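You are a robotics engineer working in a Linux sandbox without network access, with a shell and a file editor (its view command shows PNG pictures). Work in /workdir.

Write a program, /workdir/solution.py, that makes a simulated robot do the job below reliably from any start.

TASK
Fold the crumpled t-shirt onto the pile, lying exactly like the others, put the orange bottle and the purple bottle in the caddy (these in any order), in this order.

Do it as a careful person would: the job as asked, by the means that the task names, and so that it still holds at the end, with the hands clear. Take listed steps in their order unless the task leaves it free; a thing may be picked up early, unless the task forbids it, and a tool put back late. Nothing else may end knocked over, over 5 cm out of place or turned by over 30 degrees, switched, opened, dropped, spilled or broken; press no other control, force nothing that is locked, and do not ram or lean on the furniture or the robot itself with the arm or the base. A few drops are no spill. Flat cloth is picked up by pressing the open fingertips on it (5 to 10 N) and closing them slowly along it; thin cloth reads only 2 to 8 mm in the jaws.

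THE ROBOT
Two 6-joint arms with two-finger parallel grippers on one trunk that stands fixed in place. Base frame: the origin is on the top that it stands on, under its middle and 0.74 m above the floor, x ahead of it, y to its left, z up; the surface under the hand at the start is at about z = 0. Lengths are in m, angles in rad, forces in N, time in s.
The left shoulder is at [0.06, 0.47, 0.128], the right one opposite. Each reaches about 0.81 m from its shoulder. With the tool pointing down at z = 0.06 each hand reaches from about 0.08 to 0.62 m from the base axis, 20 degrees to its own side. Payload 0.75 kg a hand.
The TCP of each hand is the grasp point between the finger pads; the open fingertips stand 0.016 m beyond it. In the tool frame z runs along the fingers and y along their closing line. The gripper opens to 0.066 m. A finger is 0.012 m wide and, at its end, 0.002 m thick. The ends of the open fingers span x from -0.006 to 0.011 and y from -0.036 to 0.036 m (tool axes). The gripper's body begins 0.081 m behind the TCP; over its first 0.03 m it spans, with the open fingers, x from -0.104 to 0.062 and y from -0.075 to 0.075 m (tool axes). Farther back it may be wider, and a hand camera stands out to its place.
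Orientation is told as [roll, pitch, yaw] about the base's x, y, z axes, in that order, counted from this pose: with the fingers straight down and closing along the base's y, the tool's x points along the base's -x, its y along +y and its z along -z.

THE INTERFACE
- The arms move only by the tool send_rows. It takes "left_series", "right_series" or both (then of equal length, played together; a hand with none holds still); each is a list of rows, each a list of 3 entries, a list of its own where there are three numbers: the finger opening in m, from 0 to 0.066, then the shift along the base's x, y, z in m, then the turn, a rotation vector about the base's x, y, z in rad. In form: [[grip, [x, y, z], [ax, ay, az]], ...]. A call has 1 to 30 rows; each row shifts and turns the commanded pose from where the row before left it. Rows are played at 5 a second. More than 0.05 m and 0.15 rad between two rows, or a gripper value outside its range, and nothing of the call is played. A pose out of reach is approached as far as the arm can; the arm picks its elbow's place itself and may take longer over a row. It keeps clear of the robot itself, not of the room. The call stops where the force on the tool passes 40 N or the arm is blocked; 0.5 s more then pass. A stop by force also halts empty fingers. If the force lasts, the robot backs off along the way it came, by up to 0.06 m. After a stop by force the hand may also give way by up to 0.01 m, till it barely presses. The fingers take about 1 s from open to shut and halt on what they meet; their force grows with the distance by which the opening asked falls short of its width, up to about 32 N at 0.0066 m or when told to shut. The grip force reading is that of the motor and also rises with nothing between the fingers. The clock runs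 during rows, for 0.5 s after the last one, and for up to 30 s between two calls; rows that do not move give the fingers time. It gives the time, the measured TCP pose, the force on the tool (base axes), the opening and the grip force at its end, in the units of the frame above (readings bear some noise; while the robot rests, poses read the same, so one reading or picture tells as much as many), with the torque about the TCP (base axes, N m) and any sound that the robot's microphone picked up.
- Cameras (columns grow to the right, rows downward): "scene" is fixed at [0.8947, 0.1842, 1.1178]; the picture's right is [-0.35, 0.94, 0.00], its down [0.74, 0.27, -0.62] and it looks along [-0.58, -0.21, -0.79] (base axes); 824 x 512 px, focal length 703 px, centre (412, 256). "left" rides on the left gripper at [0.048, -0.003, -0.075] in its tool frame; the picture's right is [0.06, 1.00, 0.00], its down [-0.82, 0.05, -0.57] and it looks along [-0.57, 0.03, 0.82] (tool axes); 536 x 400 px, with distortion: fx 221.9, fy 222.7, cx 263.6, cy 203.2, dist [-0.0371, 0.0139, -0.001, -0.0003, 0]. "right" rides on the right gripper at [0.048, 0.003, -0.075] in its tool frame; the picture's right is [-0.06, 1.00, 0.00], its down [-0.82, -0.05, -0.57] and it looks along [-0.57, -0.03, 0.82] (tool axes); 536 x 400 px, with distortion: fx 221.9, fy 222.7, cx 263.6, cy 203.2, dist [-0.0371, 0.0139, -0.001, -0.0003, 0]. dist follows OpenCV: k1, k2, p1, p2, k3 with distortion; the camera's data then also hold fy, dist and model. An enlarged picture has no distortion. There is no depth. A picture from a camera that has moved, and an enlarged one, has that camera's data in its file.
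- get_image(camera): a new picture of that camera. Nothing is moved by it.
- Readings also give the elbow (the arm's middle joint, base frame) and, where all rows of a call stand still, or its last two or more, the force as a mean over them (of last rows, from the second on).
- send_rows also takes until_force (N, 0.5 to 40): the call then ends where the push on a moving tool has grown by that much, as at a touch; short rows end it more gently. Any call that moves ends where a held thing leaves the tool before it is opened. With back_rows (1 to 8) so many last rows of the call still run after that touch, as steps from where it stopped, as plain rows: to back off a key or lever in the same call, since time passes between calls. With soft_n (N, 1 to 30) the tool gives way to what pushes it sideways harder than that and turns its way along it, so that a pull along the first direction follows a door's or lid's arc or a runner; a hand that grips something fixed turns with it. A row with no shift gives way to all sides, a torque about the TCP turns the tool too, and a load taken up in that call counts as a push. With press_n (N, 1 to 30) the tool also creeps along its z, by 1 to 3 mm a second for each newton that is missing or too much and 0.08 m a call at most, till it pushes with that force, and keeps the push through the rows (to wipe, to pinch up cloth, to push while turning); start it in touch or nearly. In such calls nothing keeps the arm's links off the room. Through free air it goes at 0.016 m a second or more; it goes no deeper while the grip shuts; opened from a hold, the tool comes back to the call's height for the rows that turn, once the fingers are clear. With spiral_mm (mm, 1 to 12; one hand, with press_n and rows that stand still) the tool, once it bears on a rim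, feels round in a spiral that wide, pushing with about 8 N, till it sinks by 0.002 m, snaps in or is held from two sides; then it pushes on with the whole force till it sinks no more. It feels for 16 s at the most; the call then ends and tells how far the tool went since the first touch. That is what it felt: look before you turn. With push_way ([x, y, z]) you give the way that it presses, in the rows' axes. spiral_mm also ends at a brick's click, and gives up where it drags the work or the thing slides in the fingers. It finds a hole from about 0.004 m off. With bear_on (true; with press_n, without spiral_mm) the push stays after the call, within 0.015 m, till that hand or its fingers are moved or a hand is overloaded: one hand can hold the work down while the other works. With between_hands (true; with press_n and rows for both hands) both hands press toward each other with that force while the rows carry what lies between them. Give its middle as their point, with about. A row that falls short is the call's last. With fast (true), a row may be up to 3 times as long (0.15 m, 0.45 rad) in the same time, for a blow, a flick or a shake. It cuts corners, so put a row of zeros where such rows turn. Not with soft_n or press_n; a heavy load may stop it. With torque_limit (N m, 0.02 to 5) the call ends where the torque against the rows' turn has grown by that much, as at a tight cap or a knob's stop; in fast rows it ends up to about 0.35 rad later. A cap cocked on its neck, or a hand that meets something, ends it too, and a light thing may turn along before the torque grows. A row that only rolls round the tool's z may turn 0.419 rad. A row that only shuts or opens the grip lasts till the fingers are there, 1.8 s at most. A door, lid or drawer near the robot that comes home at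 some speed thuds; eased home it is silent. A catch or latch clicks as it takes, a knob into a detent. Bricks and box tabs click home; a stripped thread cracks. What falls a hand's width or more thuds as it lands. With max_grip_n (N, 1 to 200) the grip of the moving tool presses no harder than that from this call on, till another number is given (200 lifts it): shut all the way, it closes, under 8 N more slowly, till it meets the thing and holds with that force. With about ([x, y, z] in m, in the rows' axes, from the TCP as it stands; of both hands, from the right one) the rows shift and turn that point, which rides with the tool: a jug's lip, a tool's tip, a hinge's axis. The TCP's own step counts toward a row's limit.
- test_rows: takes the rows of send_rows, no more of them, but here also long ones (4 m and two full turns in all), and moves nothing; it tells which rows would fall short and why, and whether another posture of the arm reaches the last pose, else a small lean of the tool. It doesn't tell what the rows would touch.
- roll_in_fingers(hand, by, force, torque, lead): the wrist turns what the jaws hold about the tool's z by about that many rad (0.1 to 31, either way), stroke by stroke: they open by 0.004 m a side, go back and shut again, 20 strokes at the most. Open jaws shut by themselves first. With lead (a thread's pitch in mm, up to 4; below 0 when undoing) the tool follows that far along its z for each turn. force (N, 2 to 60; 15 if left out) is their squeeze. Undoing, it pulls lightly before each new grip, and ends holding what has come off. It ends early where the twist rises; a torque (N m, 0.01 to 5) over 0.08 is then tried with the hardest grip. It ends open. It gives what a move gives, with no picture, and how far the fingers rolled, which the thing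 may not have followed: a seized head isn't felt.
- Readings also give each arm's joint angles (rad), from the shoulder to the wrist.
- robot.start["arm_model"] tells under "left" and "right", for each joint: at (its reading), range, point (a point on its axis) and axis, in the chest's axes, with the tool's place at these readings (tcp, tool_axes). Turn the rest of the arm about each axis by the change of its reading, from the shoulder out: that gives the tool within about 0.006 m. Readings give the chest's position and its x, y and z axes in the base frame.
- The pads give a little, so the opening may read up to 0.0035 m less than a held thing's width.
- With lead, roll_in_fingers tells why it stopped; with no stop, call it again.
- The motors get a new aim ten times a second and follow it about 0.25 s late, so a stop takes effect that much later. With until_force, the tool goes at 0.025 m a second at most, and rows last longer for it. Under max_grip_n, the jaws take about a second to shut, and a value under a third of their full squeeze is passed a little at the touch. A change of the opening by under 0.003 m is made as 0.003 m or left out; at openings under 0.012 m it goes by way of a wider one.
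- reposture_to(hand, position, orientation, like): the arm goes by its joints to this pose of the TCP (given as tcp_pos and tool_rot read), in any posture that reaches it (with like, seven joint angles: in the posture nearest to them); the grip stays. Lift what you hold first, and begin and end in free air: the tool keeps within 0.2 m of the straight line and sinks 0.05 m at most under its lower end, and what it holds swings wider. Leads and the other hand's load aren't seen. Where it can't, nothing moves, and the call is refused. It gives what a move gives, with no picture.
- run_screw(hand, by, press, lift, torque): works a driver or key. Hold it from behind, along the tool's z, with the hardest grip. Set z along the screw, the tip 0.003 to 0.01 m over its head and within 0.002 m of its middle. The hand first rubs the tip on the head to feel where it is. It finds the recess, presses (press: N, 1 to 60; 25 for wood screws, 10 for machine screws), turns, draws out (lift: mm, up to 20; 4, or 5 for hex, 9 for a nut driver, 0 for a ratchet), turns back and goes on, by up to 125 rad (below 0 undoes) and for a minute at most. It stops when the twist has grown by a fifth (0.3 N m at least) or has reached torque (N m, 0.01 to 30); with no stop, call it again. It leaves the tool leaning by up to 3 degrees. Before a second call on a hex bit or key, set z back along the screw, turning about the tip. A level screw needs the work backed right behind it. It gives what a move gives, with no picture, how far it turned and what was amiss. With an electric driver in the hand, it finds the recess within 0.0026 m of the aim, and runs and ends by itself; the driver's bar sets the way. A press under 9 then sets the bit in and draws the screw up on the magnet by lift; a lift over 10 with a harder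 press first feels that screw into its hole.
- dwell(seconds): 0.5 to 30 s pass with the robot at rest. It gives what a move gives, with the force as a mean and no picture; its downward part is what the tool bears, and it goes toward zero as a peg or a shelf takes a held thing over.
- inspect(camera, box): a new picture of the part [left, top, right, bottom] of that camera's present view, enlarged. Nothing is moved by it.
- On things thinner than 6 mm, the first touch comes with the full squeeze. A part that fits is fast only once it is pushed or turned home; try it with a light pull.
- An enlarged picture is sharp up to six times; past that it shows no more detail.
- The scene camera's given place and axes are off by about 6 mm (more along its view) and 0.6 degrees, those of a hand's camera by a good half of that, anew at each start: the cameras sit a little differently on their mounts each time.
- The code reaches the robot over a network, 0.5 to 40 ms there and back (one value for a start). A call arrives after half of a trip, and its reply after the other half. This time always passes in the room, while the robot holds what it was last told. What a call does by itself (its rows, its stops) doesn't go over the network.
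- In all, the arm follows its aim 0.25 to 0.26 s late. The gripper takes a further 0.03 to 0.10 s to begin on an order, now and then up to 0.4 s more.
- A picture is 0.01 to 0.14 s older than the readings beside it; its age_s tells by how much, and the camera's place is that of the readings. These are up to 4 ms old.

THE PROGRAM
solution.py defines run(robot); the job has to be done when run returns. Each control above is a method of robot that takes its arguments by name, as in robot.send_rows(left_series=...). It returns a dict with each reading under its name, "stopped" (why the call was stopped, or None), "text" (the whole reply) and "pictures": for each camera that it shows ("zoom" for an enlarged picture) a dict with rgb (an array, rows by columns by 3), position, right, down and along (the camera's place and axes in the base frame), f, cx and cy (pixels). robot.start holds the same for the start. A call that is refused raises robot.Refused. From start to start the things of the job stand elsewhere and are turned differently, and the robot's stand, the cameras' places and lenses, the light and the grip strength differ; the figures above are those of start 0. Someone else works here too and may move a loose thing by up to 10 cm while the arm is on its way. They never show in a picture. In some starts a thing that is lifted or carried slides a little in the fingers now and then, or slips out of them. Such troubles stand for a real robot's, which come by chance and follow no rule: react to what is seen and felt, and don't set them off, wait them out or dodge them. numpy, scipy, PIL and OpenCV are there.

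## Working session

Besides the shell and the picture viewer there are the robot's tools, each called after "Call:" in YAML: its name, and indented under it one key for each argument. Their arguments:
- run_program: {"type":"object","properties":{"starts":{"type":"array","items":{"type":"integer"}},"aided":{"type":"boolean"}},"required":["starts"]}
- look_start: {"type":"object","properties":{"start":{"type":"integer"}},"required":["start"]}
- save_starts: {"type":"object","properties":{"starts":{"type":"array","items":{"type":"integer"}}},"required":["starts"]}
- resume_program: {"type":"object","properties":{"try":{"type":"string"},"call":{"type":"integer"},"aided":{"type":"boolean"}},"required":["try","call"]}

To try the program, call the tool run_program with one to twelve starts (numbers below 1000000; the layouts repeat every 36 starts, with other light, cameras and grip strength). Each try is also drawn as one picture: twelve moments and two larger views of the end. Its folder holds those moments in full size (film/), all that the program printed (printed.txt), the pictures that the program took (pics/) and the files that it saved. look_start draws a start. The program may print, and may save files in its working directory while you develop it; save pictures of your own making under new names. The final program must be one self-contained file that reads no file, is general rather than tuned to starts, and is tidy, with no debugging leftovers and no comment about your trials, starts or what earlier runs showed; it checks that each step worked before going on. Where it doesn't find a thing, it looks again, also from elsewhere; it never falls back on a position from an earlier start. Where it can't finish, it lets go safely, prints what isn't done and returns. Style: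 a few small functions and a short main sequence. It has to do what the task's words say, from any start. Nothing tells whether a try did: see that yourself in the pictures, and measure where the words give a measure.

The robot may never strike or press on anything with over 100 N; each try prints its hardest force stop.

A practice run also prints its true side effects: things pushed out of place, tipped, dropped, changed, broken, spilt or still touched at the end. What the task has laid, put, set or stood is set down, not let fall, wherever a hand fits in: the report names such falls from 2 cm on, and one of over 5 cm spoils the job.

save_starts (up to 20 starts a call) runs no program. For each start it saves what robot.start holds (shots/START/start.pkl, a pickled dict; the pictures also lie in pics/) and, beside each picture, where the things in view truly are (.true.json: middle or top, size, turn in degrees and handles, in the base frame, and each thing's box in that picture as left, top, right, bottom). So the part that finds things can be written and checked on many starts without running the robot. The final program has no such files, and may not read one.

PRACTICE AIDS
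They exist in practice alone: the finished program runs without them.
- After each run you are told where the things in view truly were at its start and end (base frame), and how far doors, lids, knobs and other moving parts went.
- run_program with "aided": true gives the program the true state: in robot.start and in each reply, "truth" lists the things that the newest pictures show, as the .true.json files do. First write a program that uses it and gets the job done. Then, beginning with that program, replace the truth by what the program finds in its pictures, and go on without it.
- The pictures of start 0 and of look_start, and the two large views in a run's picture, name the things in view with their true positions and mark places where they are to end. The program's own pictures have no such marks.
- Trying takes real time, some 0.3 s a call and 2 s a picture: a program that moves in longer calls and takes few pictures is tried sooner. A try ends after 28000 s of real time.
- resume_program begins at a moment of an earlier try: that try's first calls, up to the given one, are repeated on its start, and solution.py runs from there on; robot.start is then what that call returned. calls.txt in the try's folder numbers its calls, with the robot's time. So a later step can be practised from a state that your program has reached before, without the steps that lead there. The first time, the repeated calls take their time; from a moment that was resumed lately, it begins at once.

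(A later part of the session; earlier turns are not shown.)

```bash
cd /workdir; cat src/e_bottles.py dev/hooks.py dev/devlayer.py dev/full.py mk2.sh dev/off2.py; ls runs/043_start6
```

```text
# ---------------------------------------------------------------- the bottles

COLOURS = ("orange", "purple")
OVERVIEW = [(0.22, -0.22, 0.33, 0, 0), (0.3, -0.38, 0.3, 20, 0), (0.2, -0.36, 0.28, 70, 0), (0.28, 0.0, 0.31, 0, 0)]
CLEARING = vec(0.32, -0.02, -30)


def overview(arms):
    return [camera for view in OVERVIEW for camera in look(arms, right=view)]


def rim(caddy):
    return GRID[abs(outside(GRID, caddy, CADDY)) < CELL / 2]


def wrist_heading(line):
    """Of the two headings along a line, the one that suits the right wrist."""
    return (line + 55) % 180 - 55


def clear_heading(place, others):
    """The heading at which the open fingers stay farthest from the other things."""
    def clearance(heading):
        fingers = place[:2] + np.outer([-0.045, 0.045], direction(heading + 90))
        return min(0.07, np.linalg.norm(fingers[:, None] - others, axis=2).min()) - abs(heading - 25) / 5000
    return max(range(-50, 110, 10), key=clearance)


def find_caddy(arms, guess):
    """The caddy's pose, from two pictures taken over it."""
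    for _ in range(4):
        cameras = overview(arms) if guess is None else [
            camera for heading in (5, 75)
            for camera in look(arms, right=(*guess[:2] - 0.045 * direction(heading), 0.22, heading, 0))]
        pose = fit_caddy(arms, cameras)
        if pose is not None and guess is not None and np.hypot(*pose[:2] - guess[:2]) < 0.04:
            return pose
        guess = pose
    raise Failed("the caddy is not to be seen")


def find_bottle(arms, colour, guess, heading):
    """The bottle's pose, (x, y) or (x, y, bearing of its cap), seen from behind and then from right above it."""
    for _ in range(6):
        guess = spot_bottle(arms, overview(arms), colour) if guess is None else guess[:2]
        if guess is None:
            break
        cameras = (look(arms, right=(*guess - 0.06 * direction(heading), 0.16, heading, 0))
                   + look(arms, right=(*guess, 0.135, heading, 0)))
        pose = fit_bottle(arms, cameras, colour, STANDING + LYING)
        log("bottle", colour, guess, pose)
        if pose is not None and np.hypot(*pose[:2] - guess) < 0.018:
            if len(pose) == 3:
                return vec(*pose[:2], cap_bearing(arms, cameras, pose))
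            return fit_bottle(arms, cameras[1:], colour, STANDING)
        guess = pose
    raise Failed(f"the {colour} bottle is not to be seen")


def grip_bottle(arms, tip, axes):
    """Comes along the fingers' direction, and shuts them with their tips at `tip`."""
    arms.move({"right": (tip - 0.085 * axes[:, 2], axes, OPEN)})
    arms.move({"right": (tip,)}, step=0.025)
    arms.move({"right": (tip,)}, {"right": (None, None, 0)})
    if abs(arms.width("right") - 2 * BOTTLE_RADIUS) > 0.007:
        raise Failed("the bottle is not in the fingers")


def set_bottle_down(arms, tip):
    """Lowers the bottle till it rests, with the fingertips at about `tip`, and lets go."""
    arms.move({"right": (tip + 0.006 * UP,)}, step=0.02)
    arms.move({"right": (tip,)}, *[{"right": ()}] * 3, step=0.006, press_n=3, push_way=[0, 0, -1])
    arms.move({"right": (None, None, 0.056)})
    arms.move({"right": (arms.tip("right") - 0.11 * arms.aim["right"][:, 2],)}, step=0.03)


def way_round(start, goal, other):
    """Points 2 cm apart from start to goal that keep clear of the other bottle."""
    away = np.linspace(start[:2], goal[:2], 400) - other[:2]
    way = other[:2] + unit(away) * np.maximum(np.linalg.norm(away, axis=1, keepdims=True), 0.057)
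    gone = np.linalg.norm(np.diff(way, axis=0), axis=1).cumsum()
    return np.vstack([way[np.searchsorted(gone, np.arange(0.02, gone[-1], 0.02))], goal[:2]])


def carry_bottle(arms, pose, headings, goal, other, caddy):
    """Picks the bottle up and takes it, no higher than need be, over `goal`; gives the fingertips' place to set it down."""
    def hold(place):
        return at(place, (0.036 if len(pose) == 2 else 0.007) + 0.006 * (outside(place[:2], caddy, CADDY) < 0))

    grip_bottle(arms, hold(pose), tool(headings[0]))
    way = way_round(pose, goal, other)
    height = hold(goal)[2] + (0.06 if outside(way, caddy, CADDY).min() < 0.06 else 0.025)
    arms.move({"right": (at(pose, height),)}, *[{"right": (at(place, height), tool(heading))} for place, heading
                                                in zip(way, np.linspace(*headings, len(way) + 1)[1:])], step=0.03)
    arms.move({"right": (at(goal, height),)}, {"right": ()})
    return hold(goal)


def stand_up(arms, pose):
    """Grips a lying bottle slantwise from its cap's side and turns it upright."""
    middle = pose[:2] + 0.012 * direction(pose[2])
    lying = tool(wrist_heading(pose[2]), 40, pose[2] + 180)
    upright = tilt(90, pose[2]) @ lying
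    grip_bottle(arms, at(middle, BOTTLE_RADIUS) + 0.009 * lying[:, 2], lying)
    arms.move({"right": (at(middle, 0.045),)}, {"right": (at(middle, 0.07), upright)}, step=0.025)
    set_bottle_down(arms, at(middle, 0.042) + 0.009 * upright[:, 2])


def parking_spot(room, place, other, caddy, limit):
    """A free place near the bottle's own, to the right of y = limit."""
    clear = np.minimum(room, np.minimum(outside(GRID, caddy, CADDY), np.linalg.norm(GRID - other[:2], axis=2) - 0.03))
    merit = np.minimum(clear, 0.07) - 0.05 * np.linalg.norm(GRID - place[:2], axis=2)
    merit[(GRID[..., 1] > limit - 0.02) | (GRID[..., 0] < 0.24)] = -1
    return GRID[np.unravel_index(merit.argmax(), merit.shape)]


def caddy_is_below(arms, caddy):
    """Whether the right hand sees the caddy, and no table, where the caddy should be."""
    view = Map(arms, [snap(arms, "right")], 0.04)
    inside = (outside(GRID, caddy, CADDY) < -0.004) & view.seen
    table, white = view.table() & ~view.glare(), view.white() | view.glare()
    log("below", table[inside].sum(), white[inside].sum())
    return table[inside].sum() < 0.18 * white[inside].sum()


def park_bottle(arms, scene, colour, limit):
    """Stands a bottle aside, to the right of y = limit, if it is in the way of the shirt."""
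    other, = (pose for name, pose in scene.bottles.items() if name != colour)
    obstacles = np.vstack([rim(scene.caddy), other[:2]])
    for _ in range(6):
        heading = clear_heading(scene.bottles[colour], obstacles)
        pose = scene.bottles[colour] = find_bottle(arms, colour, scene.bottles[colour], heading)
        if pose[1] < limit:
            return
        spot = parking_spot(scene.room, pose, other, scene.caddy, limit)
        headings = (heading, clear_heading(spot, obstacles)) if len(pose) == 2 else (wrist_heading(pose[2]), 0)
        with arms.trying():
            set_bottle_down(arms, carry_bottle(arms, pose, headings, spot, other, scene.caddy))
        scene.bottles[colour] = arms.tip("right")[:2]
    raise Failed(f"the {colour} bottle can't be stood aside")


def stow_bottle(arms, scene, colour):
    """Stands a bottle in the end of the caddy that is farther from the other bottle."""
    other, = (pose for name, pose in scene.bottles.items() if name != colour)
    for _ in range(9):
        caddy = scene.caddy = find_caddy(arms, scene.caddy)
        along = wrist_heading(caddy[2])
        slot = caddy[:2] - 0.029 * direction(along) * np.sign((other[:2] - caddy[:2]) @ direction(along))
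        guess = scene.bottles[colour]
        heading = along if outside(guess[:2], caddy, CADDY) < 0 else clear_heading(guess, np.vstack([rim(caddy), other[:2]]))
        pose = scene.bottles[colour] = find_bottle(arms, colour, guess, heading)
        leaves_room = abs((pose[:2] - caddy[:2]) @ direction(along)) > 0.018 or outside(other[:2], caddy, CADDY) < 0
        if len(pose) == 2 and outside(pose, caddy, CADDY) < -0.012 and leaves_room:
            return
        with arms.trying():
            if len(pose) == 2:
                tip = carry_bottle(arms, pose, (heading, along), slot, other, caddy)
                if not caddy_is_below(arms, caddy):
                    tip = at(CLEARING, 0.036)
                    arms.move({"right": (at(arms.tip("right"), 0.145),)}, {"right": (at(tip, 0.145),)})
                set_bottle_down(arms, tip)
            elif np.hypot(*pose[:2] - CLEARING[:2]) > 0.04 or abs(direction(pose[2] - CLEARING[2])[1]) > 0.4:
                set_bottle_down(arms, carry_bottle(arms, pose, (wrist_heading(pose[2]), CLEARING[2]), CLEARING, other, caddy))
            else:
                stand_up(arms, pose)
        scene.bottles[colour] = arms.tip("right")[:2]
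    raise Failed(f"the {colour} bottle does not get into the caddy")
_so=shirt_outline
def shirt_outline(arms,*a,**k):
    global _gm
    e=_so(arms,*a,**k); spy=arms.robot; v=_gm
    m=np.zeros(GRID.shape[:2],np.uint8); cv2.fillPoly(m,[np.round((e-GRID[0,0])/CELL).astype(np.int32)[:,::-1]],1)
    dbg(f'top{spy.n:03d}.png',v.rgb,[m],[collar_of(e,spy.mem["scene"].brink if "scene" in spy.mem else 1)],box=(0.04,0.58,-0.24,0.36)); t=spy.thing(); np.save(f'edge{spy.n:03d}.npy',e)
    if t: log('   truth',t['own_corners'],'neck',t['neck'],'top',t['top_z'],'corners',t['corners'])
    return e
_g=garments
def garments(v):
    global _gm
    _gm=v; return _g(v)
def judge(spy):
    """truth: package corners in the frame of the pile's top shirt"""
    t=spy.thing(); p=[x for x in spy.truth or () if x['name']=='folded t-shirt']
    if t and p:
        p=max(p,key=lambda x:x['centre'][2]); F=frame(p['yaw']%180-90); c=np.array(p['centre'][:2])
        f=lambda q:np.round((np.array(q)[...,:2]-c)@F*1000).astype(int).tolist()
        log('> true corners',sorted(f(t['corners'])),'neck',f(t['neck']),'hem',[f(q)+[int(q[2]*1000)] for q in t['own_corners'][:2]],'top',t['top_z'],'open',t['lies_open'])

def laid(arms,cams,board):
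    spy=arms.robot; judge(spy); pickle.dump((cams,board),open(f'laid{spy.n:03d}.pkl','wb'))
    dbg(f'laid{spy.n:03d}.png',Map(arms,cams,0.07).rgb,box=(board[0]-0.18,board[0]+0.18,board[1]-0.2,board[1]+0.2),k=3)
_sv=survey
def survey(arms):
    cams=_sv(arms); pickle.dump((cams,[arms.robot.truth]+[arms.robot.start.get('truth')]),open('views.pkl','wb')); return cams
_si=Scene.__init__
def _init(self,arms):
    global SLACK; SLACK=[(0,0.011),(0.011,0)][int(arms.robot.start['left_tcp_pos'][0]*1e4)%2]
    _si(self,arms); import types; arms.robot.mem['scene']=types.SimpleNamespace(); arms.robot.mem['scene'].__dict__.update(self.__dict__); del arms.robot.mem['scene'].room
    log('>',{k:v for k,v in self.__dict__.items() if k!='room'})
Scene.__init__=_init
import os, pickle, time
np.set_printoptions(precision=3, suppress=True, linewidth=170)
class Spy:
    """dev: logs every call and dumps the state for resuming"""
    def __init__(s,robot,n=0): s.r=robot; s.start=robot.start; s.Refused=robot.Refused; s.n=n; s.t0=time.time(); s.arms=None; s.truth=robot.start.get('truth'); s.tag=''; s.mem={}
    def __getattr__(s,name):
        def call(**kw):
            r=getattr(s.r,name)(**kw); s.n+=1
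            if 'truth' in r: s.truth=r['truth']
            a=s.arms
            if a and name in('send_rows','dwell'):
                a.reply=r; import sys; f=sys._getframe(2); o=f"[{s.n}] {f.f_back.f_code.co_name}.{f.f_code.co_name}:{f.f_lineno} t={r['time_s']} w={time.time()-s.t0:.0f}"
                for h in SIDE:
                    if h+'_series' in kw or name=='dwell': o+=f" | {h[0]} {np.round(a.tip(h)*1000).astype(int)} F{np.round(r[h+'_ft_force']).astype(int)} g{r[h+'_gripper_width']}"
                ex={k:v for k,v in r.items() if not(k.startswith(('left_','right_','chest')) or 'joints allow' in k or k in('text','pictures','truth','time_s')) and v is not None}
                log(o,ex or "")
            s.dump(); return r
        return call
    def dump(s):
        if s.arms:
            os.makedirs('st',exist_ok=True); d={k:v for k,v in s.arms.__dict__.items() if k!='robot'}; d['reply']={k:v for k,v in d['reply'].items() if k!='pictures'}
            pickle.dump((d,s.mem),open(f'st/{s.n}.pkl','wb'))
    def thing(s,name='painting t-shirt'): return next((t for t in s.truth or () if t['name']==name),None)
    def shot(s,box=(230,200,600,500)):
        s.inspect(camera='scene',box=list(box)); t=s.thing()
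        if t: log('   truth own',t['own_corners'],'neck',t['neck'],'top',t['top_z'],'corners',t['corners'])
def begin(robot,run=None,n=0):
    spy=Spy(robot,n); a=Arms(spy); spy.arms=a
    if run:
        d=pickle.load(open(f'/workdir/runs/{run}/st/{n}.pkl','rb'))
        a.__dict__.update(d[0]); spy.mem=d[1]; a.reply=robot.start if 'left_tcp_pos' in robot.start else a.reply
    return spy,a
def save(path,rgb): cv2.imwrite(path,np.ascontiguousarray(rgb[...,::-1]) if rgb.ndim==3 else rgb)
def grid(im,x0,y0,res,step=0.1):
    im=im.copy(); H,W=im.shape[:2]
    for x in np.arange(np.ceil(x0/step-1e-6)*step,x0+H*res,step):
        r=int(round((x-x0)/res)); im[min(r,H-1),::4]=(255,255,0); cv2.putText(im,f'{x:.2f}',(0,r-2),0,0.4,(255,255,0),1)
    for y in np.arange(np.ceil(y0/step-1e-6)*step,y0+W*res,step):
        c=int(round((y-y0)/res)); im[::4,min(c,W-1)]=(255,255,0); cv2.putText(im,f'{y:.2f}',(c+2,10),0,0.4,(255,255,0),1)
    return im
def dbg(name,rgb,masks=(),pts=(),box=(0.02,0.62,-0.26,0.38),k=2):
    x0,y0=GRID[0,0]; i0,i1=[int(round((x-x0)/CELL)) for x in box[:2]]; j0,j1=[int(round((y-y0)/CELL)) for y in box[2:]]
    im=cv2.resize(np.ascontiguousarray(rgb[i0:i1,j0:j1]).astype(np.uint8),None,fx=k,fy=k,interpolation=cv2.INTER_CUBIC)
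    px=lambda p:(int(round((p[1]-box[2])/CELL*k+(k-1)/2)),int(round((p[0]-box[0])/CELL*k+(k-1)/2)))
    im=grid(im,box[0],box[2],CELL/k,0.05 if k>1 else 0.1)
    for m in masks:
        if m.any():
            for p in outline(m)[::2]: cv2.circle(im,px(p),0,(255,0,255))
    for p in pts: cv2.circle(im,px(p),3,(255,0,0),-1)
    if name: save(name,im)
    return im
def log(*a):
    with open('log.txt','a') as f: print(*a,file=f)
_print=print
def print(*a,**k):
    _print(*a,**k)
    if 'file' not in k: log(*a)
_run=run; _ai=Arms.__init__
def _ainit(self,robot): _ai(self,robot); robot.arms=self
Arms.__init__=_ainit
def run(robot): _run(Spy(robot))
#!/bin/bash
cd /workdir; cat src/*.py dev/devlayer.py "$@" > solution.py; python3 -m py_compile solution.py && date
exec(open('/workdir/dev/off.py').read())
import json
def shots(run,s):
    d=f'/workdir/runs/{run}_start{s}/'; calls=[l.split() for l in open(d+'calls.txt')]; imgs=[int(c[0]) for c in calls if c[-1]=='get_image']
    files=sorted(glob.glob(d+'pics/*_right.png')+glob.glob(d+'pics/*_left.png'))[-len(imgs):]
    def get(n):
        st,mem=pickle.load(open(d+f'st/{n}.pkl','rb')); a=Arms.__new__(Arms); a.__dict__.update(st)
        f=files[imgs.index(n)]; cam=json.load(open(f[:-3]+'json')); cam={k:np.array(v) if isinstance(v,list) else v for k,v in cam.items()}; h='left' if 'left' in f else 'right'
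        cam.update(rgb=cv2.imread(f)[...,::-1].copy(),hand=h,pose=a.reading(h)); return a,cam,mem
    return d,imgs,get
calls.txt
edge046.npy
edge060.npy
edge074.npy
edge089.npy
edge104.npy
edge119.npy
edge134.npy
edge146.npy
film
film.png
laid174.pkl
laid174.png
laid189.pkl
laid189.png
log.txt
pics
printed.txt
solution.py
st
top046.png
top060.png
top074.png
top089.png
top104.png
top119.png
top134.png
top146.png
views.pkl
```

```bash
cd /workdir; f=""; for s in 101 105 6 74 79 81 82 86 92 97; do f="$f $(ls runs/043_start$s/laid*.png | head -1)"; done; echo $f; python3 dev/mont.py 4 450 $f; cat dev/mont.py; for s in 101 105 6 72 74 77 79 81 82 86 92 97; do echo $s; cat runs/043_start$s/printed.txt | head -8 | cut -c1-200; done
```

```text
runs/043_start101/laid190.png runs/043_start105/laid174.png runs/043_start6/laid174.png runs/043_start74/laid159.png runs/043_start79/laid207.png runs/043_start81/laid177.png runs/043_start82/laid173.png runs/043_start86/laid173.png runs/043_start92/laid178.png runs/043_start97/laid195.png
import sys, cv2, numpy as np
def mont(ims,out,cols=3,w=536,labels=None):
    t=[]
    for i,im in enumerate(ims):
        lab=labels[i] if labels else ''
        if isinstance(im,str): lab=lab or '/'.join(im.split('/')[1:2]+im.split('/')[-1:]); im=cv2.imread(im)
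        im=cv2.resize(im,(w,int(round(im.shape[0]*w/im.shape[1]))),interpolation=cv2.INTER_AREA)
        cv2.putText(im,lab,(4,im.shape[0]-6),0,0.45,(0,0,255),1); t.append(im)
    rows=[]
    for k in range(0,len(t),cols):
        r=t[k:k+cols]; h=max(i.shape[0] for i in r)
        r=[np.pad(i,((0,h-i.shape[0]),(0,0),(0,0))) for i in r]+[np.zeros((h,w,3),np.uint8)]*(cols-len(r))
        rows.append(np.hstack(r))
    cv2.imwrite(out,np.vstack(rows))
if __name__=='__main__':
    mont(sys.argv[3:],'/workdir/view/m.png',int(sys.argv[1]),int(sys.argv[2]))
101
Looking again: a move was cut short (stopped in row 5 (right hand): the held thing left the tool; the commanded pose is now the measured one)
105
Not done: folding the shirt onto the pile: the pile's board is not to be seen
6
72
Not done: folding the shirt onto the pile: the pile does not slide within reach of both hands
74
Not done: laying the shirt neatly on the pile: the pile's board is not to be seen
Not done: folding the shirt onto the pile: the pile's board is not to be seen
77
Not done: laying the shirt neatly on the pile: the pile's board is not to be seen
Not done: folding the shirt onto the pile: the pile's board is not to be seen
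79
81
82
Not done: laying the shirt neatly on the pile: the pile's board is not to be seen
Not done: folding the shirt onto the pile: the pile's board is not to be seen
86
92
Not done: folding the shirt onto the pile: a move was cut short (stopped in row 18 (left hand): the force on the tool passed its limit at 40 N (the readings are from after the stop); the commanded pos
97
```

View /workdir/view/m.png

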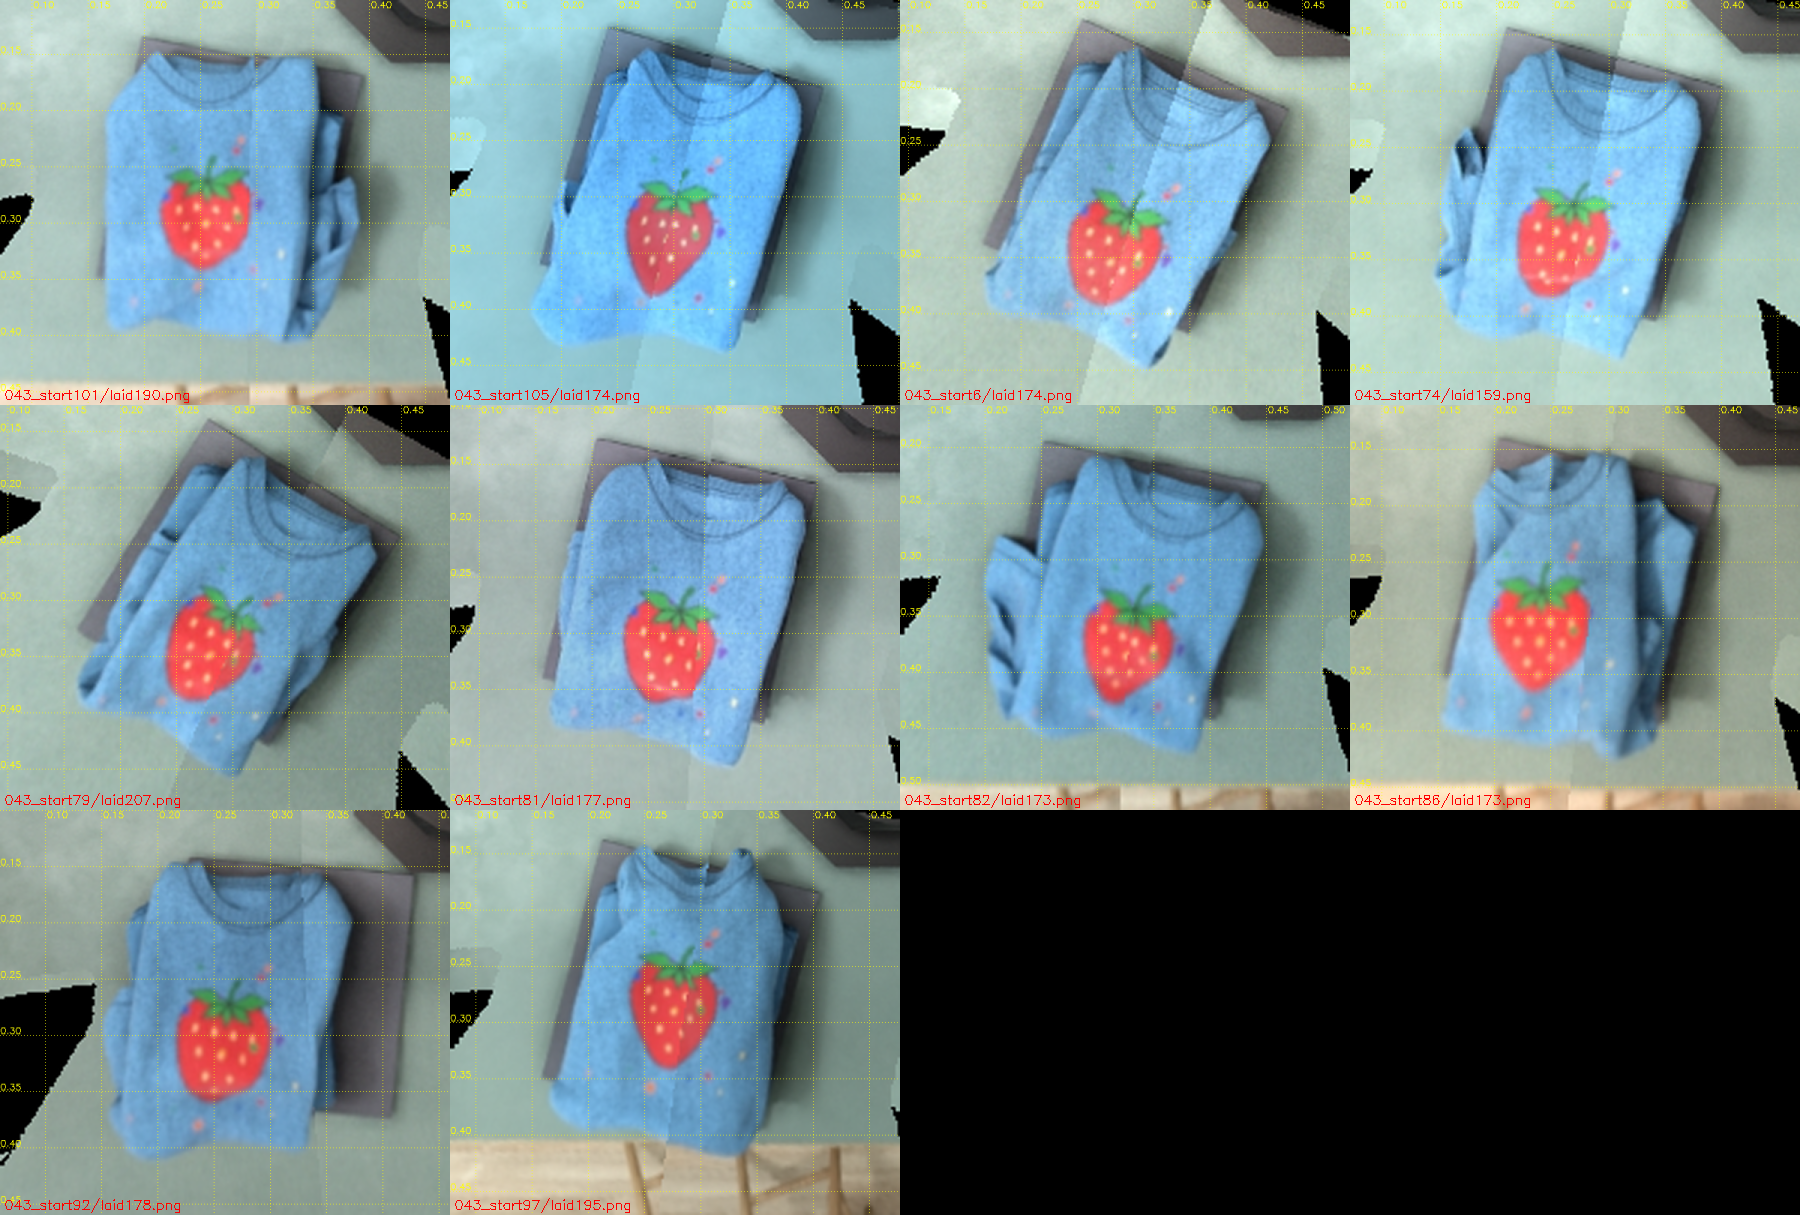

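```bash
cd /workdir; f=""; for s in 101 105 6 74 79 81 82 86 92 97 72 77; do f="$f $(ls runs/043_start$s/top*.png | tail -2)"; done; python3 dev/mont.py 6 330 $f
```

```text
(no output)
```

View /workdir/view/m.png

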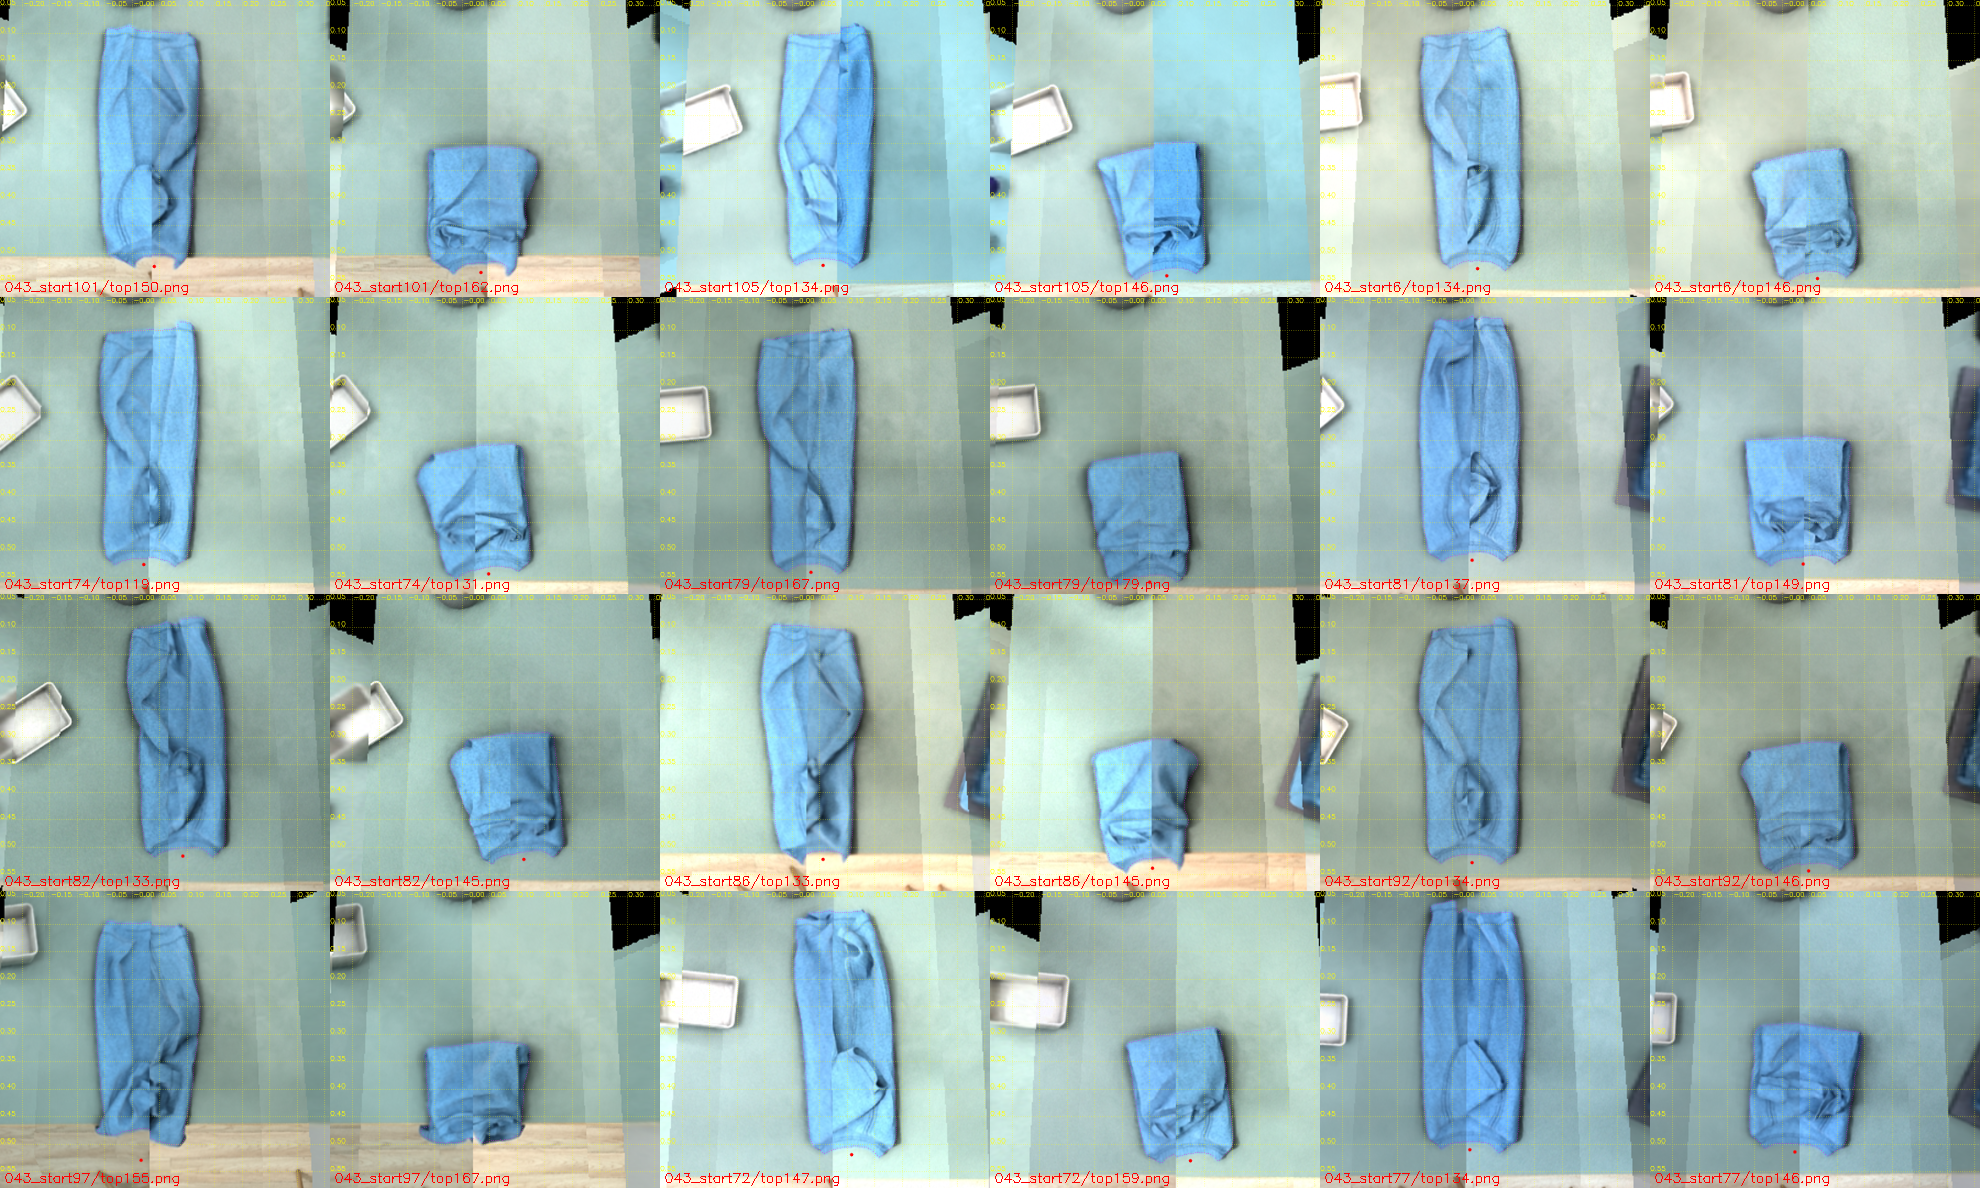

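```bash
cd /workdir; f=""; for d in runs/040_start*; do f="$f $(ls $d/top*.png | tail -2)"; done; python3 dev/mont.py 6 330 $f; diff /tmp/src_040/f_shirt.py src/f_shirt.py | head -150
```

```text
5c5
< LENGTH, HEM, WIDTH = 0.43, 0.295, 0.184
---
> LENGTH, HEM, WIDTH, PILE_TOP = 0.43, 0.295, 0.189, 0.05
45,46c45,46
< def fold_over(arms, ends, rise):
<     """Carries what the hands hold in an arc to `ends` and lets go."""
---
> def carry_over(arms, ends, path):
>     """Carries what the hands hold to `ends` along a path of (part of the way, height over it)."""
48,50c48,49
<     arms.move(*[{hand: (starts[hand] + (ends[hand] + 0.012 * UP - starts[hand]) * (1 - np.cos(angle)) / 2
<                         + UP * np.sin(angle) * rise,) for hand in ends}
<                 for angle in np.radians([25, 50, 75, 90, 90, 110, 135, 160, 180])], step=0.025)
---
>     arms.move(*[{hand: (starts[hand] + (ends[hand] - starts[hand]) * part + UP * height,) for hand in ends}
>                 for part, height in path], step=0.025)
52d50
<     unroll(arms, ends, bearing(sum(ends[hand] - starts[hand] for hand in ends)), 0.04)
87a86,91
> def overhangs(edge, brink):
>     """Whether the shoulders hang over the table's end."""
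>     over = edge[edge[:, 0] > brink + 0.004, 1]
>     return len(over) > 0 and np.ptp(over) > 0.15
> 
> 
90,91c94,95
<     over = edge[edge[:, 0] > brink + 0.004, 1]
<     if len(over) and np.ptp(over) > 0.15:
---
>     if overhangs(edge, brink):
>         over = edge[edge[:, 0] > brink + 0.004, 1]
128,143c132,138
< def fold_in(arms, edge, collar, axes, level, slack, inset, spare, rise, z):
<     """Folds in the sides that are too wide at this level below the collar; tells whether there were any."""
<     along, across = ((edge - collar) @ axes).T
<     level = max(-level, np.percentile(along, 3) + 0.035)
<     out = {hand: (side * across[abs(along - level) < 0.008]).max() - inset for hand, side in SIDE.items()}
<     wide = [hand for hand in SIDE if out[hand] + inset > WIDTH / 2 + slack]
<     log("fold", collar, bearing(axes[:, 0]), level, out, wide)
<     if wide:
<         with arms.trying():
<             pinch(arms, {hand: (collar + axes @ vec(level, SIDE[hand] * out[hand]), tool(bearing(axes[:, 0])))
<                          for hand in wide}, 0.036)
<             for layer, hand in enumerate(wide):
<                 end = collar + axes @ vec(level, SIDE[hand] * (WIDTH + spare - out[hand]))
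<                 fold_over(arms, {hand: at(end, z + 0.004 * layer)}, rise)
<                 arms.move({hand: (vec(0.3, collar[1] + SIDE[hand] * 0.23, 0.18),)})
<     return bool(wide)
---
> def fold_in(arms, hand, grip, end, axes, rise):
>     """Folds one side of the shirt in, from `grip` to `end`, with the other hand out of the way."""
>     arms.rest("left" if hand == "right" else "right")
>     pinch(arms, {hand: (grip, tool(bearing(axes[:, 0])))}, 0.036)
>     arc = np.radians([25, 50, 75, 90, 90, 110, 135, 160, 180])
>     carry_over(arms, {hand: end + 0.012 * UP}, zip((1 - np.cos(arc)) / 2, rise * np.sin(arc)))
>     unroll(arms, {hand: end}, bearing(end[:2] - grip), 0.04)
147,156c142,158
<     """Folds the sleeves in, then the corners of the hem if they did not follow; gives the strip's outline and axes."""
<     foot = sum(hem_corners(edge).values()) / 2
<     sleeves = dict(level=0.125, inset=0.012, spare=0.028, rise=0.09, z=0.021)
<     hem = dict(level=LENGTH, inset=0.006, spare=0.012, rise=0.05, z=0.013)
<     for part, slack in ((sleeves, 0.04), (sleeves, 0.04), (hem, 0.011), (hem, 0.02)):
<         collar = collar_of(edge, brink)
<         axes = frame(bearing(collar - foot))
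<         if fold_in(arms, edge, collar, axes, slack=slack, **part):
<             edge = shirt_outline(arms, vec(0.31, lane))
<     if np.ptp(edge @ axes[:, 1]) > WIDTH + 0.06:
---
>     """Folds the sleeves in, then the corners of the hem if they did not follow; gives the strip's outline."""
>     foot, collar = sum(hem_corners(edge).values()) / 2, collar_of(edge, brink)
>     sleeve, hem = (0.125, 0.125, 0.012, 0.2, 0.09, 0.022), (LENGTH, 0.095, 0.006, 0.17, 0.05, 0.013)
>     for level, allowed, inset, width, rise, z in (sleeve, sleeve, hem, hem):
>         for hand, side in SIDE.items():
>             axes = frame(bearing(collar - foot))
>             along, across = ((edge - collar) @ axes).T
>             line = max(-level, np.percentile(along, 3) + 0.035)
>             out = (side * across[abs(along - line) < 0.008]).max()
>             log("fold", hand, collar, bearing(axes[:, 0]), line, out)
>             if out > allowed:
>                 grip, end = (collar + axes @ vec(line, side * y) for y in (out - inset, width - out + inset))
>                 with arms.trying():
>                     fold_in(arms, hand, grip, at(end, z), axes, rise)
>                 edge = shirt_outline(arms, vec(0.31, lane))
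>                 collar = collar if overhangs(edge, brink) else collar_of(edge, brink)
>     if np.ptp(edge @ axes[:, 1]) > WIDTH + 0.05:
158c160
<     return edge, axes
---
>     return edge, collar
161,166c163,169
< def near_corners(edge, inset, least_half):
<     """Two places just inside the end of the shirt that is nearest to the robot, `inset` from its sides."""
<     end = edge[edge[:, 0] < np.percentile(edge[:, 0], 5) + 0.035]
<     middle, half = (end[:, 1].max() + end[:, 1].min()) / 2, max(np.ptp(end[:, 1]) / 2 - inset, least_half)
<     lines = {hand: middle + side * half for hand, side in SIDE.items()}
<     return {hand: vec(end[abs(end[:, 1] - y) < 0.012, 0].min() + 0.012, y) for hand, y in lines.items()}, half
---
> def end_corners(edge, toward, inset):
>     """Two places just inside the end of the shirt that lies `toward` a bearing, `inset` from its sides."""
>     out, across = (edge @ frame(toward)).T
>     end = across[out > np.percentile(out, 95) - 0.035]
>     middle, half = (end.max() + end.min()) / 2, max(np.ptp(end) / 2 - inset, 0.064)
>     places = [frame(toward) @ vec(out[abs(across - y) < 0.012].max() - 0.012, y) for y in (middle + half, middle - half)]
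>     return dict(zip(SIDE, sorted(places, key=lambda place: -place[1]))), half
169c172
< def halve(arms, edge, collar, axes):
---
> def halve(arms, edge, collar):
172c175
<         corners, half = near_corners(edge, 0.016, 0.064)
---
>         corners, half = end_corners(edge, 180, 0.016)
173a177,179
>         chest = edge[abs(edge[:, 0] - collar[0] + 0.1) < 0.03, 1]
>         goal = vec(collar[0] - 0.06, (chest.min() + chest.max()) / 2)
>         axes = frame(bearing(goal - sum(corners.values()) / 2))
176,177c182,185
<             fold_over(arms, {hand: at(collar + axes @ vec(corners[hand][0] - grips[hand][0] - 0.088, side * half), 0.024)
<                              for hand, side in SIDE.items()}, 0.16)
---
>             ends = {hand: at(goal + axes @ vec(corners[hand][0] - grips[hand][0], side * half), 0.03)
>                     for hand, side in SIDE.items()}
>             carry_over(arms, ends, [(0.38, 0.125), (0.55, 0.125), (1, 0)])
>             arms.move({hand: (ends[hand] - 0.004 * UP,) for hand in SIDE}, dict.fromkeys(SIDE, (None, None, 0.04)))
184,194c192,209
< def lay_on_pile(arms, edge, length, pile, top):
<     """Lifts the folded shirt by the corners of its fold and lays it on the pile, collar first and face up."""
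<     grips, half = near_corners(edge, 0.02, 0.064)
<     pinch(arms, {hand: (grips[hand], tool(-90 * side, 24)) for hand, side in SIDE.items()}, 0.045, 0.009)
<     arms.move(*[{hand: (at(grips[hand] + vec(ahead, 0), z),) for hand in SIDE}
<                 for ahead, z in ((0.015, 0.07), (0.06, 0.17), (0.1, 0.25), (0.1, top + 0.28))], step=0.03)
<     holding(arms)
< 
<     def stop(along, up):
<         return {hand: (at(pile[:2] + frame(pile[2]) @ vec(along, side * half), top + up), tool(pile[2] - 90 * side, 24))
<                 for hand, side in SIDE.items()}
---
> def lift_by_fold(arms, edge, toward, z):
>     """Lifts the folded shirt off height z by the corners of its fold, which lies `toward` a bearing."""
>     grips, half = end_corners(edge, toward, 0.02)
>     headings = {hand: (toward + 90) % 180 - 90 - 90 * side for hand, side in SIDE.items()}
>     if np.hypot(*grips["right"] - SHOULDER["right"][:2]) > 0.65:
>         headings["right"] = bearing(grips["right"] - SHOULDER["right"][:2])
>     pinch(arms, {hand: (grips[hand], tool(headings[hand], 24)) for hand in SIDE}, 0.045, z + 0.009)
>     arms.move(*[{hand: (at(grips[hand] - back * direction(toward), height),) for hand in SIDE} for back, height in
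>                 ((0.025, z + 0.07), (0.07, z + 0.16), (0.12, z + 0.23), (0.13, PILE_TOP + 0.27))], step=0.03)
>     holding(arms)
>     return half
> 
```

View /workdir/view/m.png

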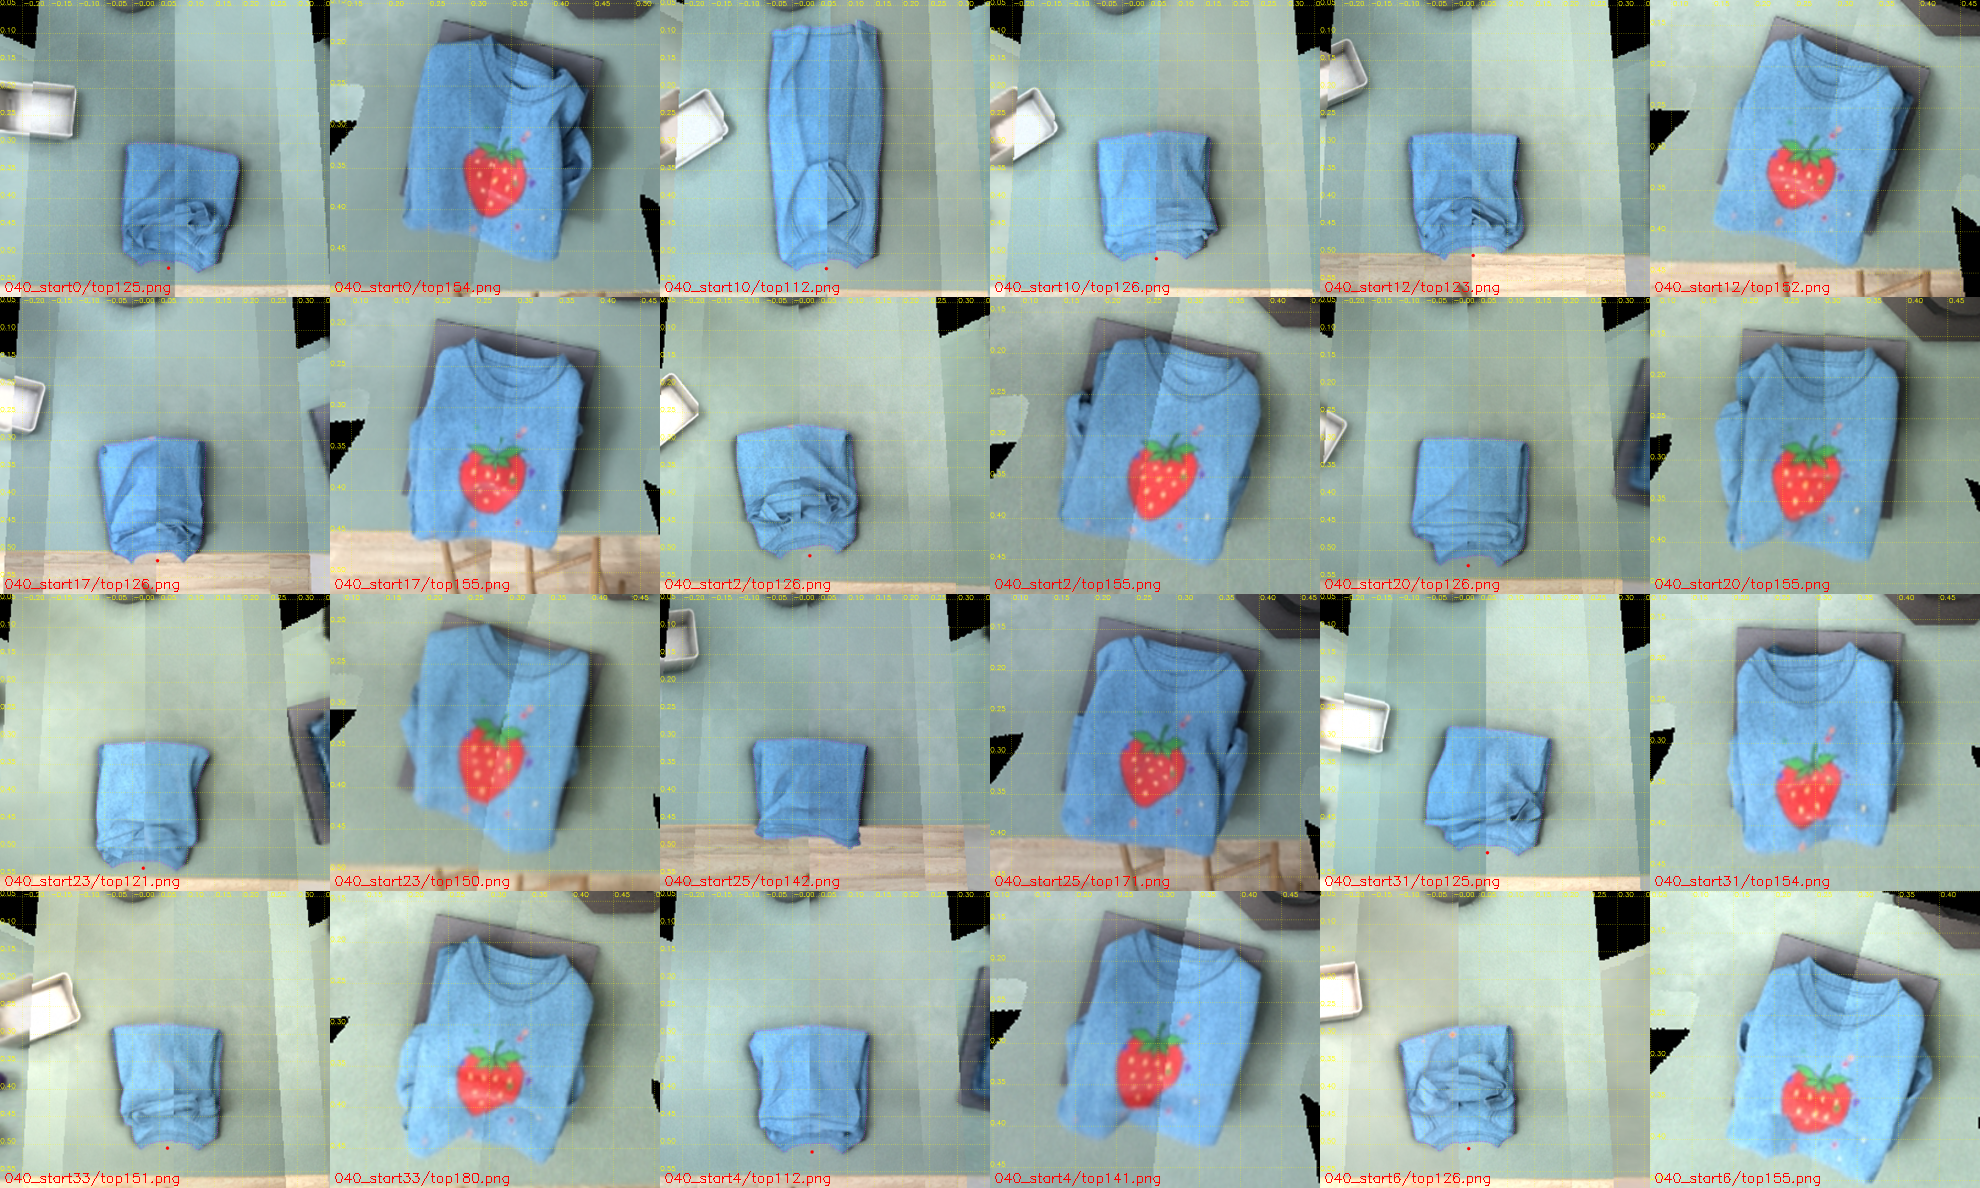

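```bash
cd /workdir; f=""; for s in 74 101 82 81; do f="$f $(ls runs/043_start$s/top*.png | tail -6)"; done; python3 dev/mont.py 6 330 $f; grep -h '^fold' runs/043_start74/log.txt; tail -2 runs/043_start74/log.txt | cut -c1-200; grep -n "fold_sides\|shirt_outline" runs/043_start74/log.txt | head -3; cat dev/e41.py
```

```text
fold left [0.526 0.019] -1.3108877101448015 -0.125 0.24637257489751557
fold right [0.523 0.032] 0.3960476664612075 -0.125 0.19718653442203396
fold left [0.526 0.02 ] -1.1798378176393765 -0.125 0.0875924096586496
fold right [0.526 0.02 ] -1.1798378176393765 -0.125 0.07249721251897828
fold left [0.526 0.02 ] -1.1798378176393765 -0.3982311751626989 0.09194846536069264
fold right [0.526 0.02 ] -1.1798378176393765 -0.3982311751626989 0.14024943577457127
fold left [0.526 0.021] -1.0487760658167604 -0.3985864136913462 0.08584602836843981
fold right [0.526 0.021] -1.0487760658167604 -0.3985864136913462 0.08223564896711462
[253] rest.rise:185 t=378.9 w=3495 | r [ 278 -268  161] F[ 0  0 -3] g0.066 
[254] do.rest:190 t=381.6 w=3498 | r [ 281 -298  253] F[ 0  0 -2] g0.066 
27:[44] shirt_outline.look:422 t=51.1 w=130 | l [261 313 289] F[-2  1 -4] g0.066 | r [266 -65 289] F[-3 -6 -5] g0.066 
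37:[55] shirt_outline.look:422 t=76.5 w=665 | l [315 269 298] F[ 0  0 -2] g0.066 | r [ 313 -205  299] F[ 2  1 -2] g0.066 
38:[58] shirt_outline.look:422 t=77.8 w=670 | l [305 191 293] F[-2  3 -4] g0.066 | r [ 306 -134  296] F[-4 -4 -2] g0.066 
def lay_on_pile(arms, edge, length, pile, top):
    spy=arms.robot
    def shot(box):
        spy.shot(box); t=spy.thing()
    grips, half = near_corners(edge, 0.02, 0.064)
    pinch(arms, {hand: (grips[hand], tool(-90 * side, 24)) for hand, side in SIDE.items()}, 0.045, 0.009)
    arms.move(*[{hand: (at(grips[hand] + vec(ahead, 0), z),) for hand in SIDE}
                for ahead, z in ((0.015, 0.07), (0.06, 0.17))], step=0.03)
    shot((330,200,700,512))
    arms.move(*[{hand: (at(grips[hand] + vec(ahead, 0), z),) for hand in SIDE}
                for ahead, z in ((0.1, 0.25), (0.1, top + 0.28))], step=0.03)
    shot((330,150,700,512))
    def stop(along, up):
        return {hand: (at(pile[:2] + frame(pile[2]) @ vec(along, side * half), top + up), tool(pile[2] - 90 * side, 24))
                for hand, side in SIDE.items()}
    end = length / 2 - 0.035
    arms.move(stop(-0.122, 0.265), PAUSE, PAUSE, step=0.03)
    shot((480,150,824,512)); snap(arms,'left'); snap(arms,'right')
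    arms.move(stop(-0.122, 0.23), *[stop(end - back, up) for back, up in ((0.18, 0.205), (0.125, 0.15))],step=0.025)
    shot((480,200,824,512))
    arms.move(stop(end - 0.065, 0.095),step=0.025)
    shot((480,200,824,512))
    arms.move(stop(end - 0.022, 0.048), stop(end, 0.028), step=0.02)
    unroll(arms, {hand: place for hand, (place, _) in stop(end, 0.028).items()}, pile[2], 0.03)
def run(robot):
    spy,arms=begin(robot,'040_start2',139); sc=spy.mem['scene']
    edge=np.load('/workdir/runs/040_start2/edge126.npy'); board=vec(0.311,0.262,-12.466); box=np.array([[-0.106,-0.09],[0.112,0.094]])
    lay_on_pile(arms,edge,0.2378,board+(*frame(board[2])@box.mean(0),0),PILE_TOP)
    arms.rest('right')
    _,cameras=find_board(arms,board); laid(arms,cameras,board); spy.shot((520,300,824,512))
```

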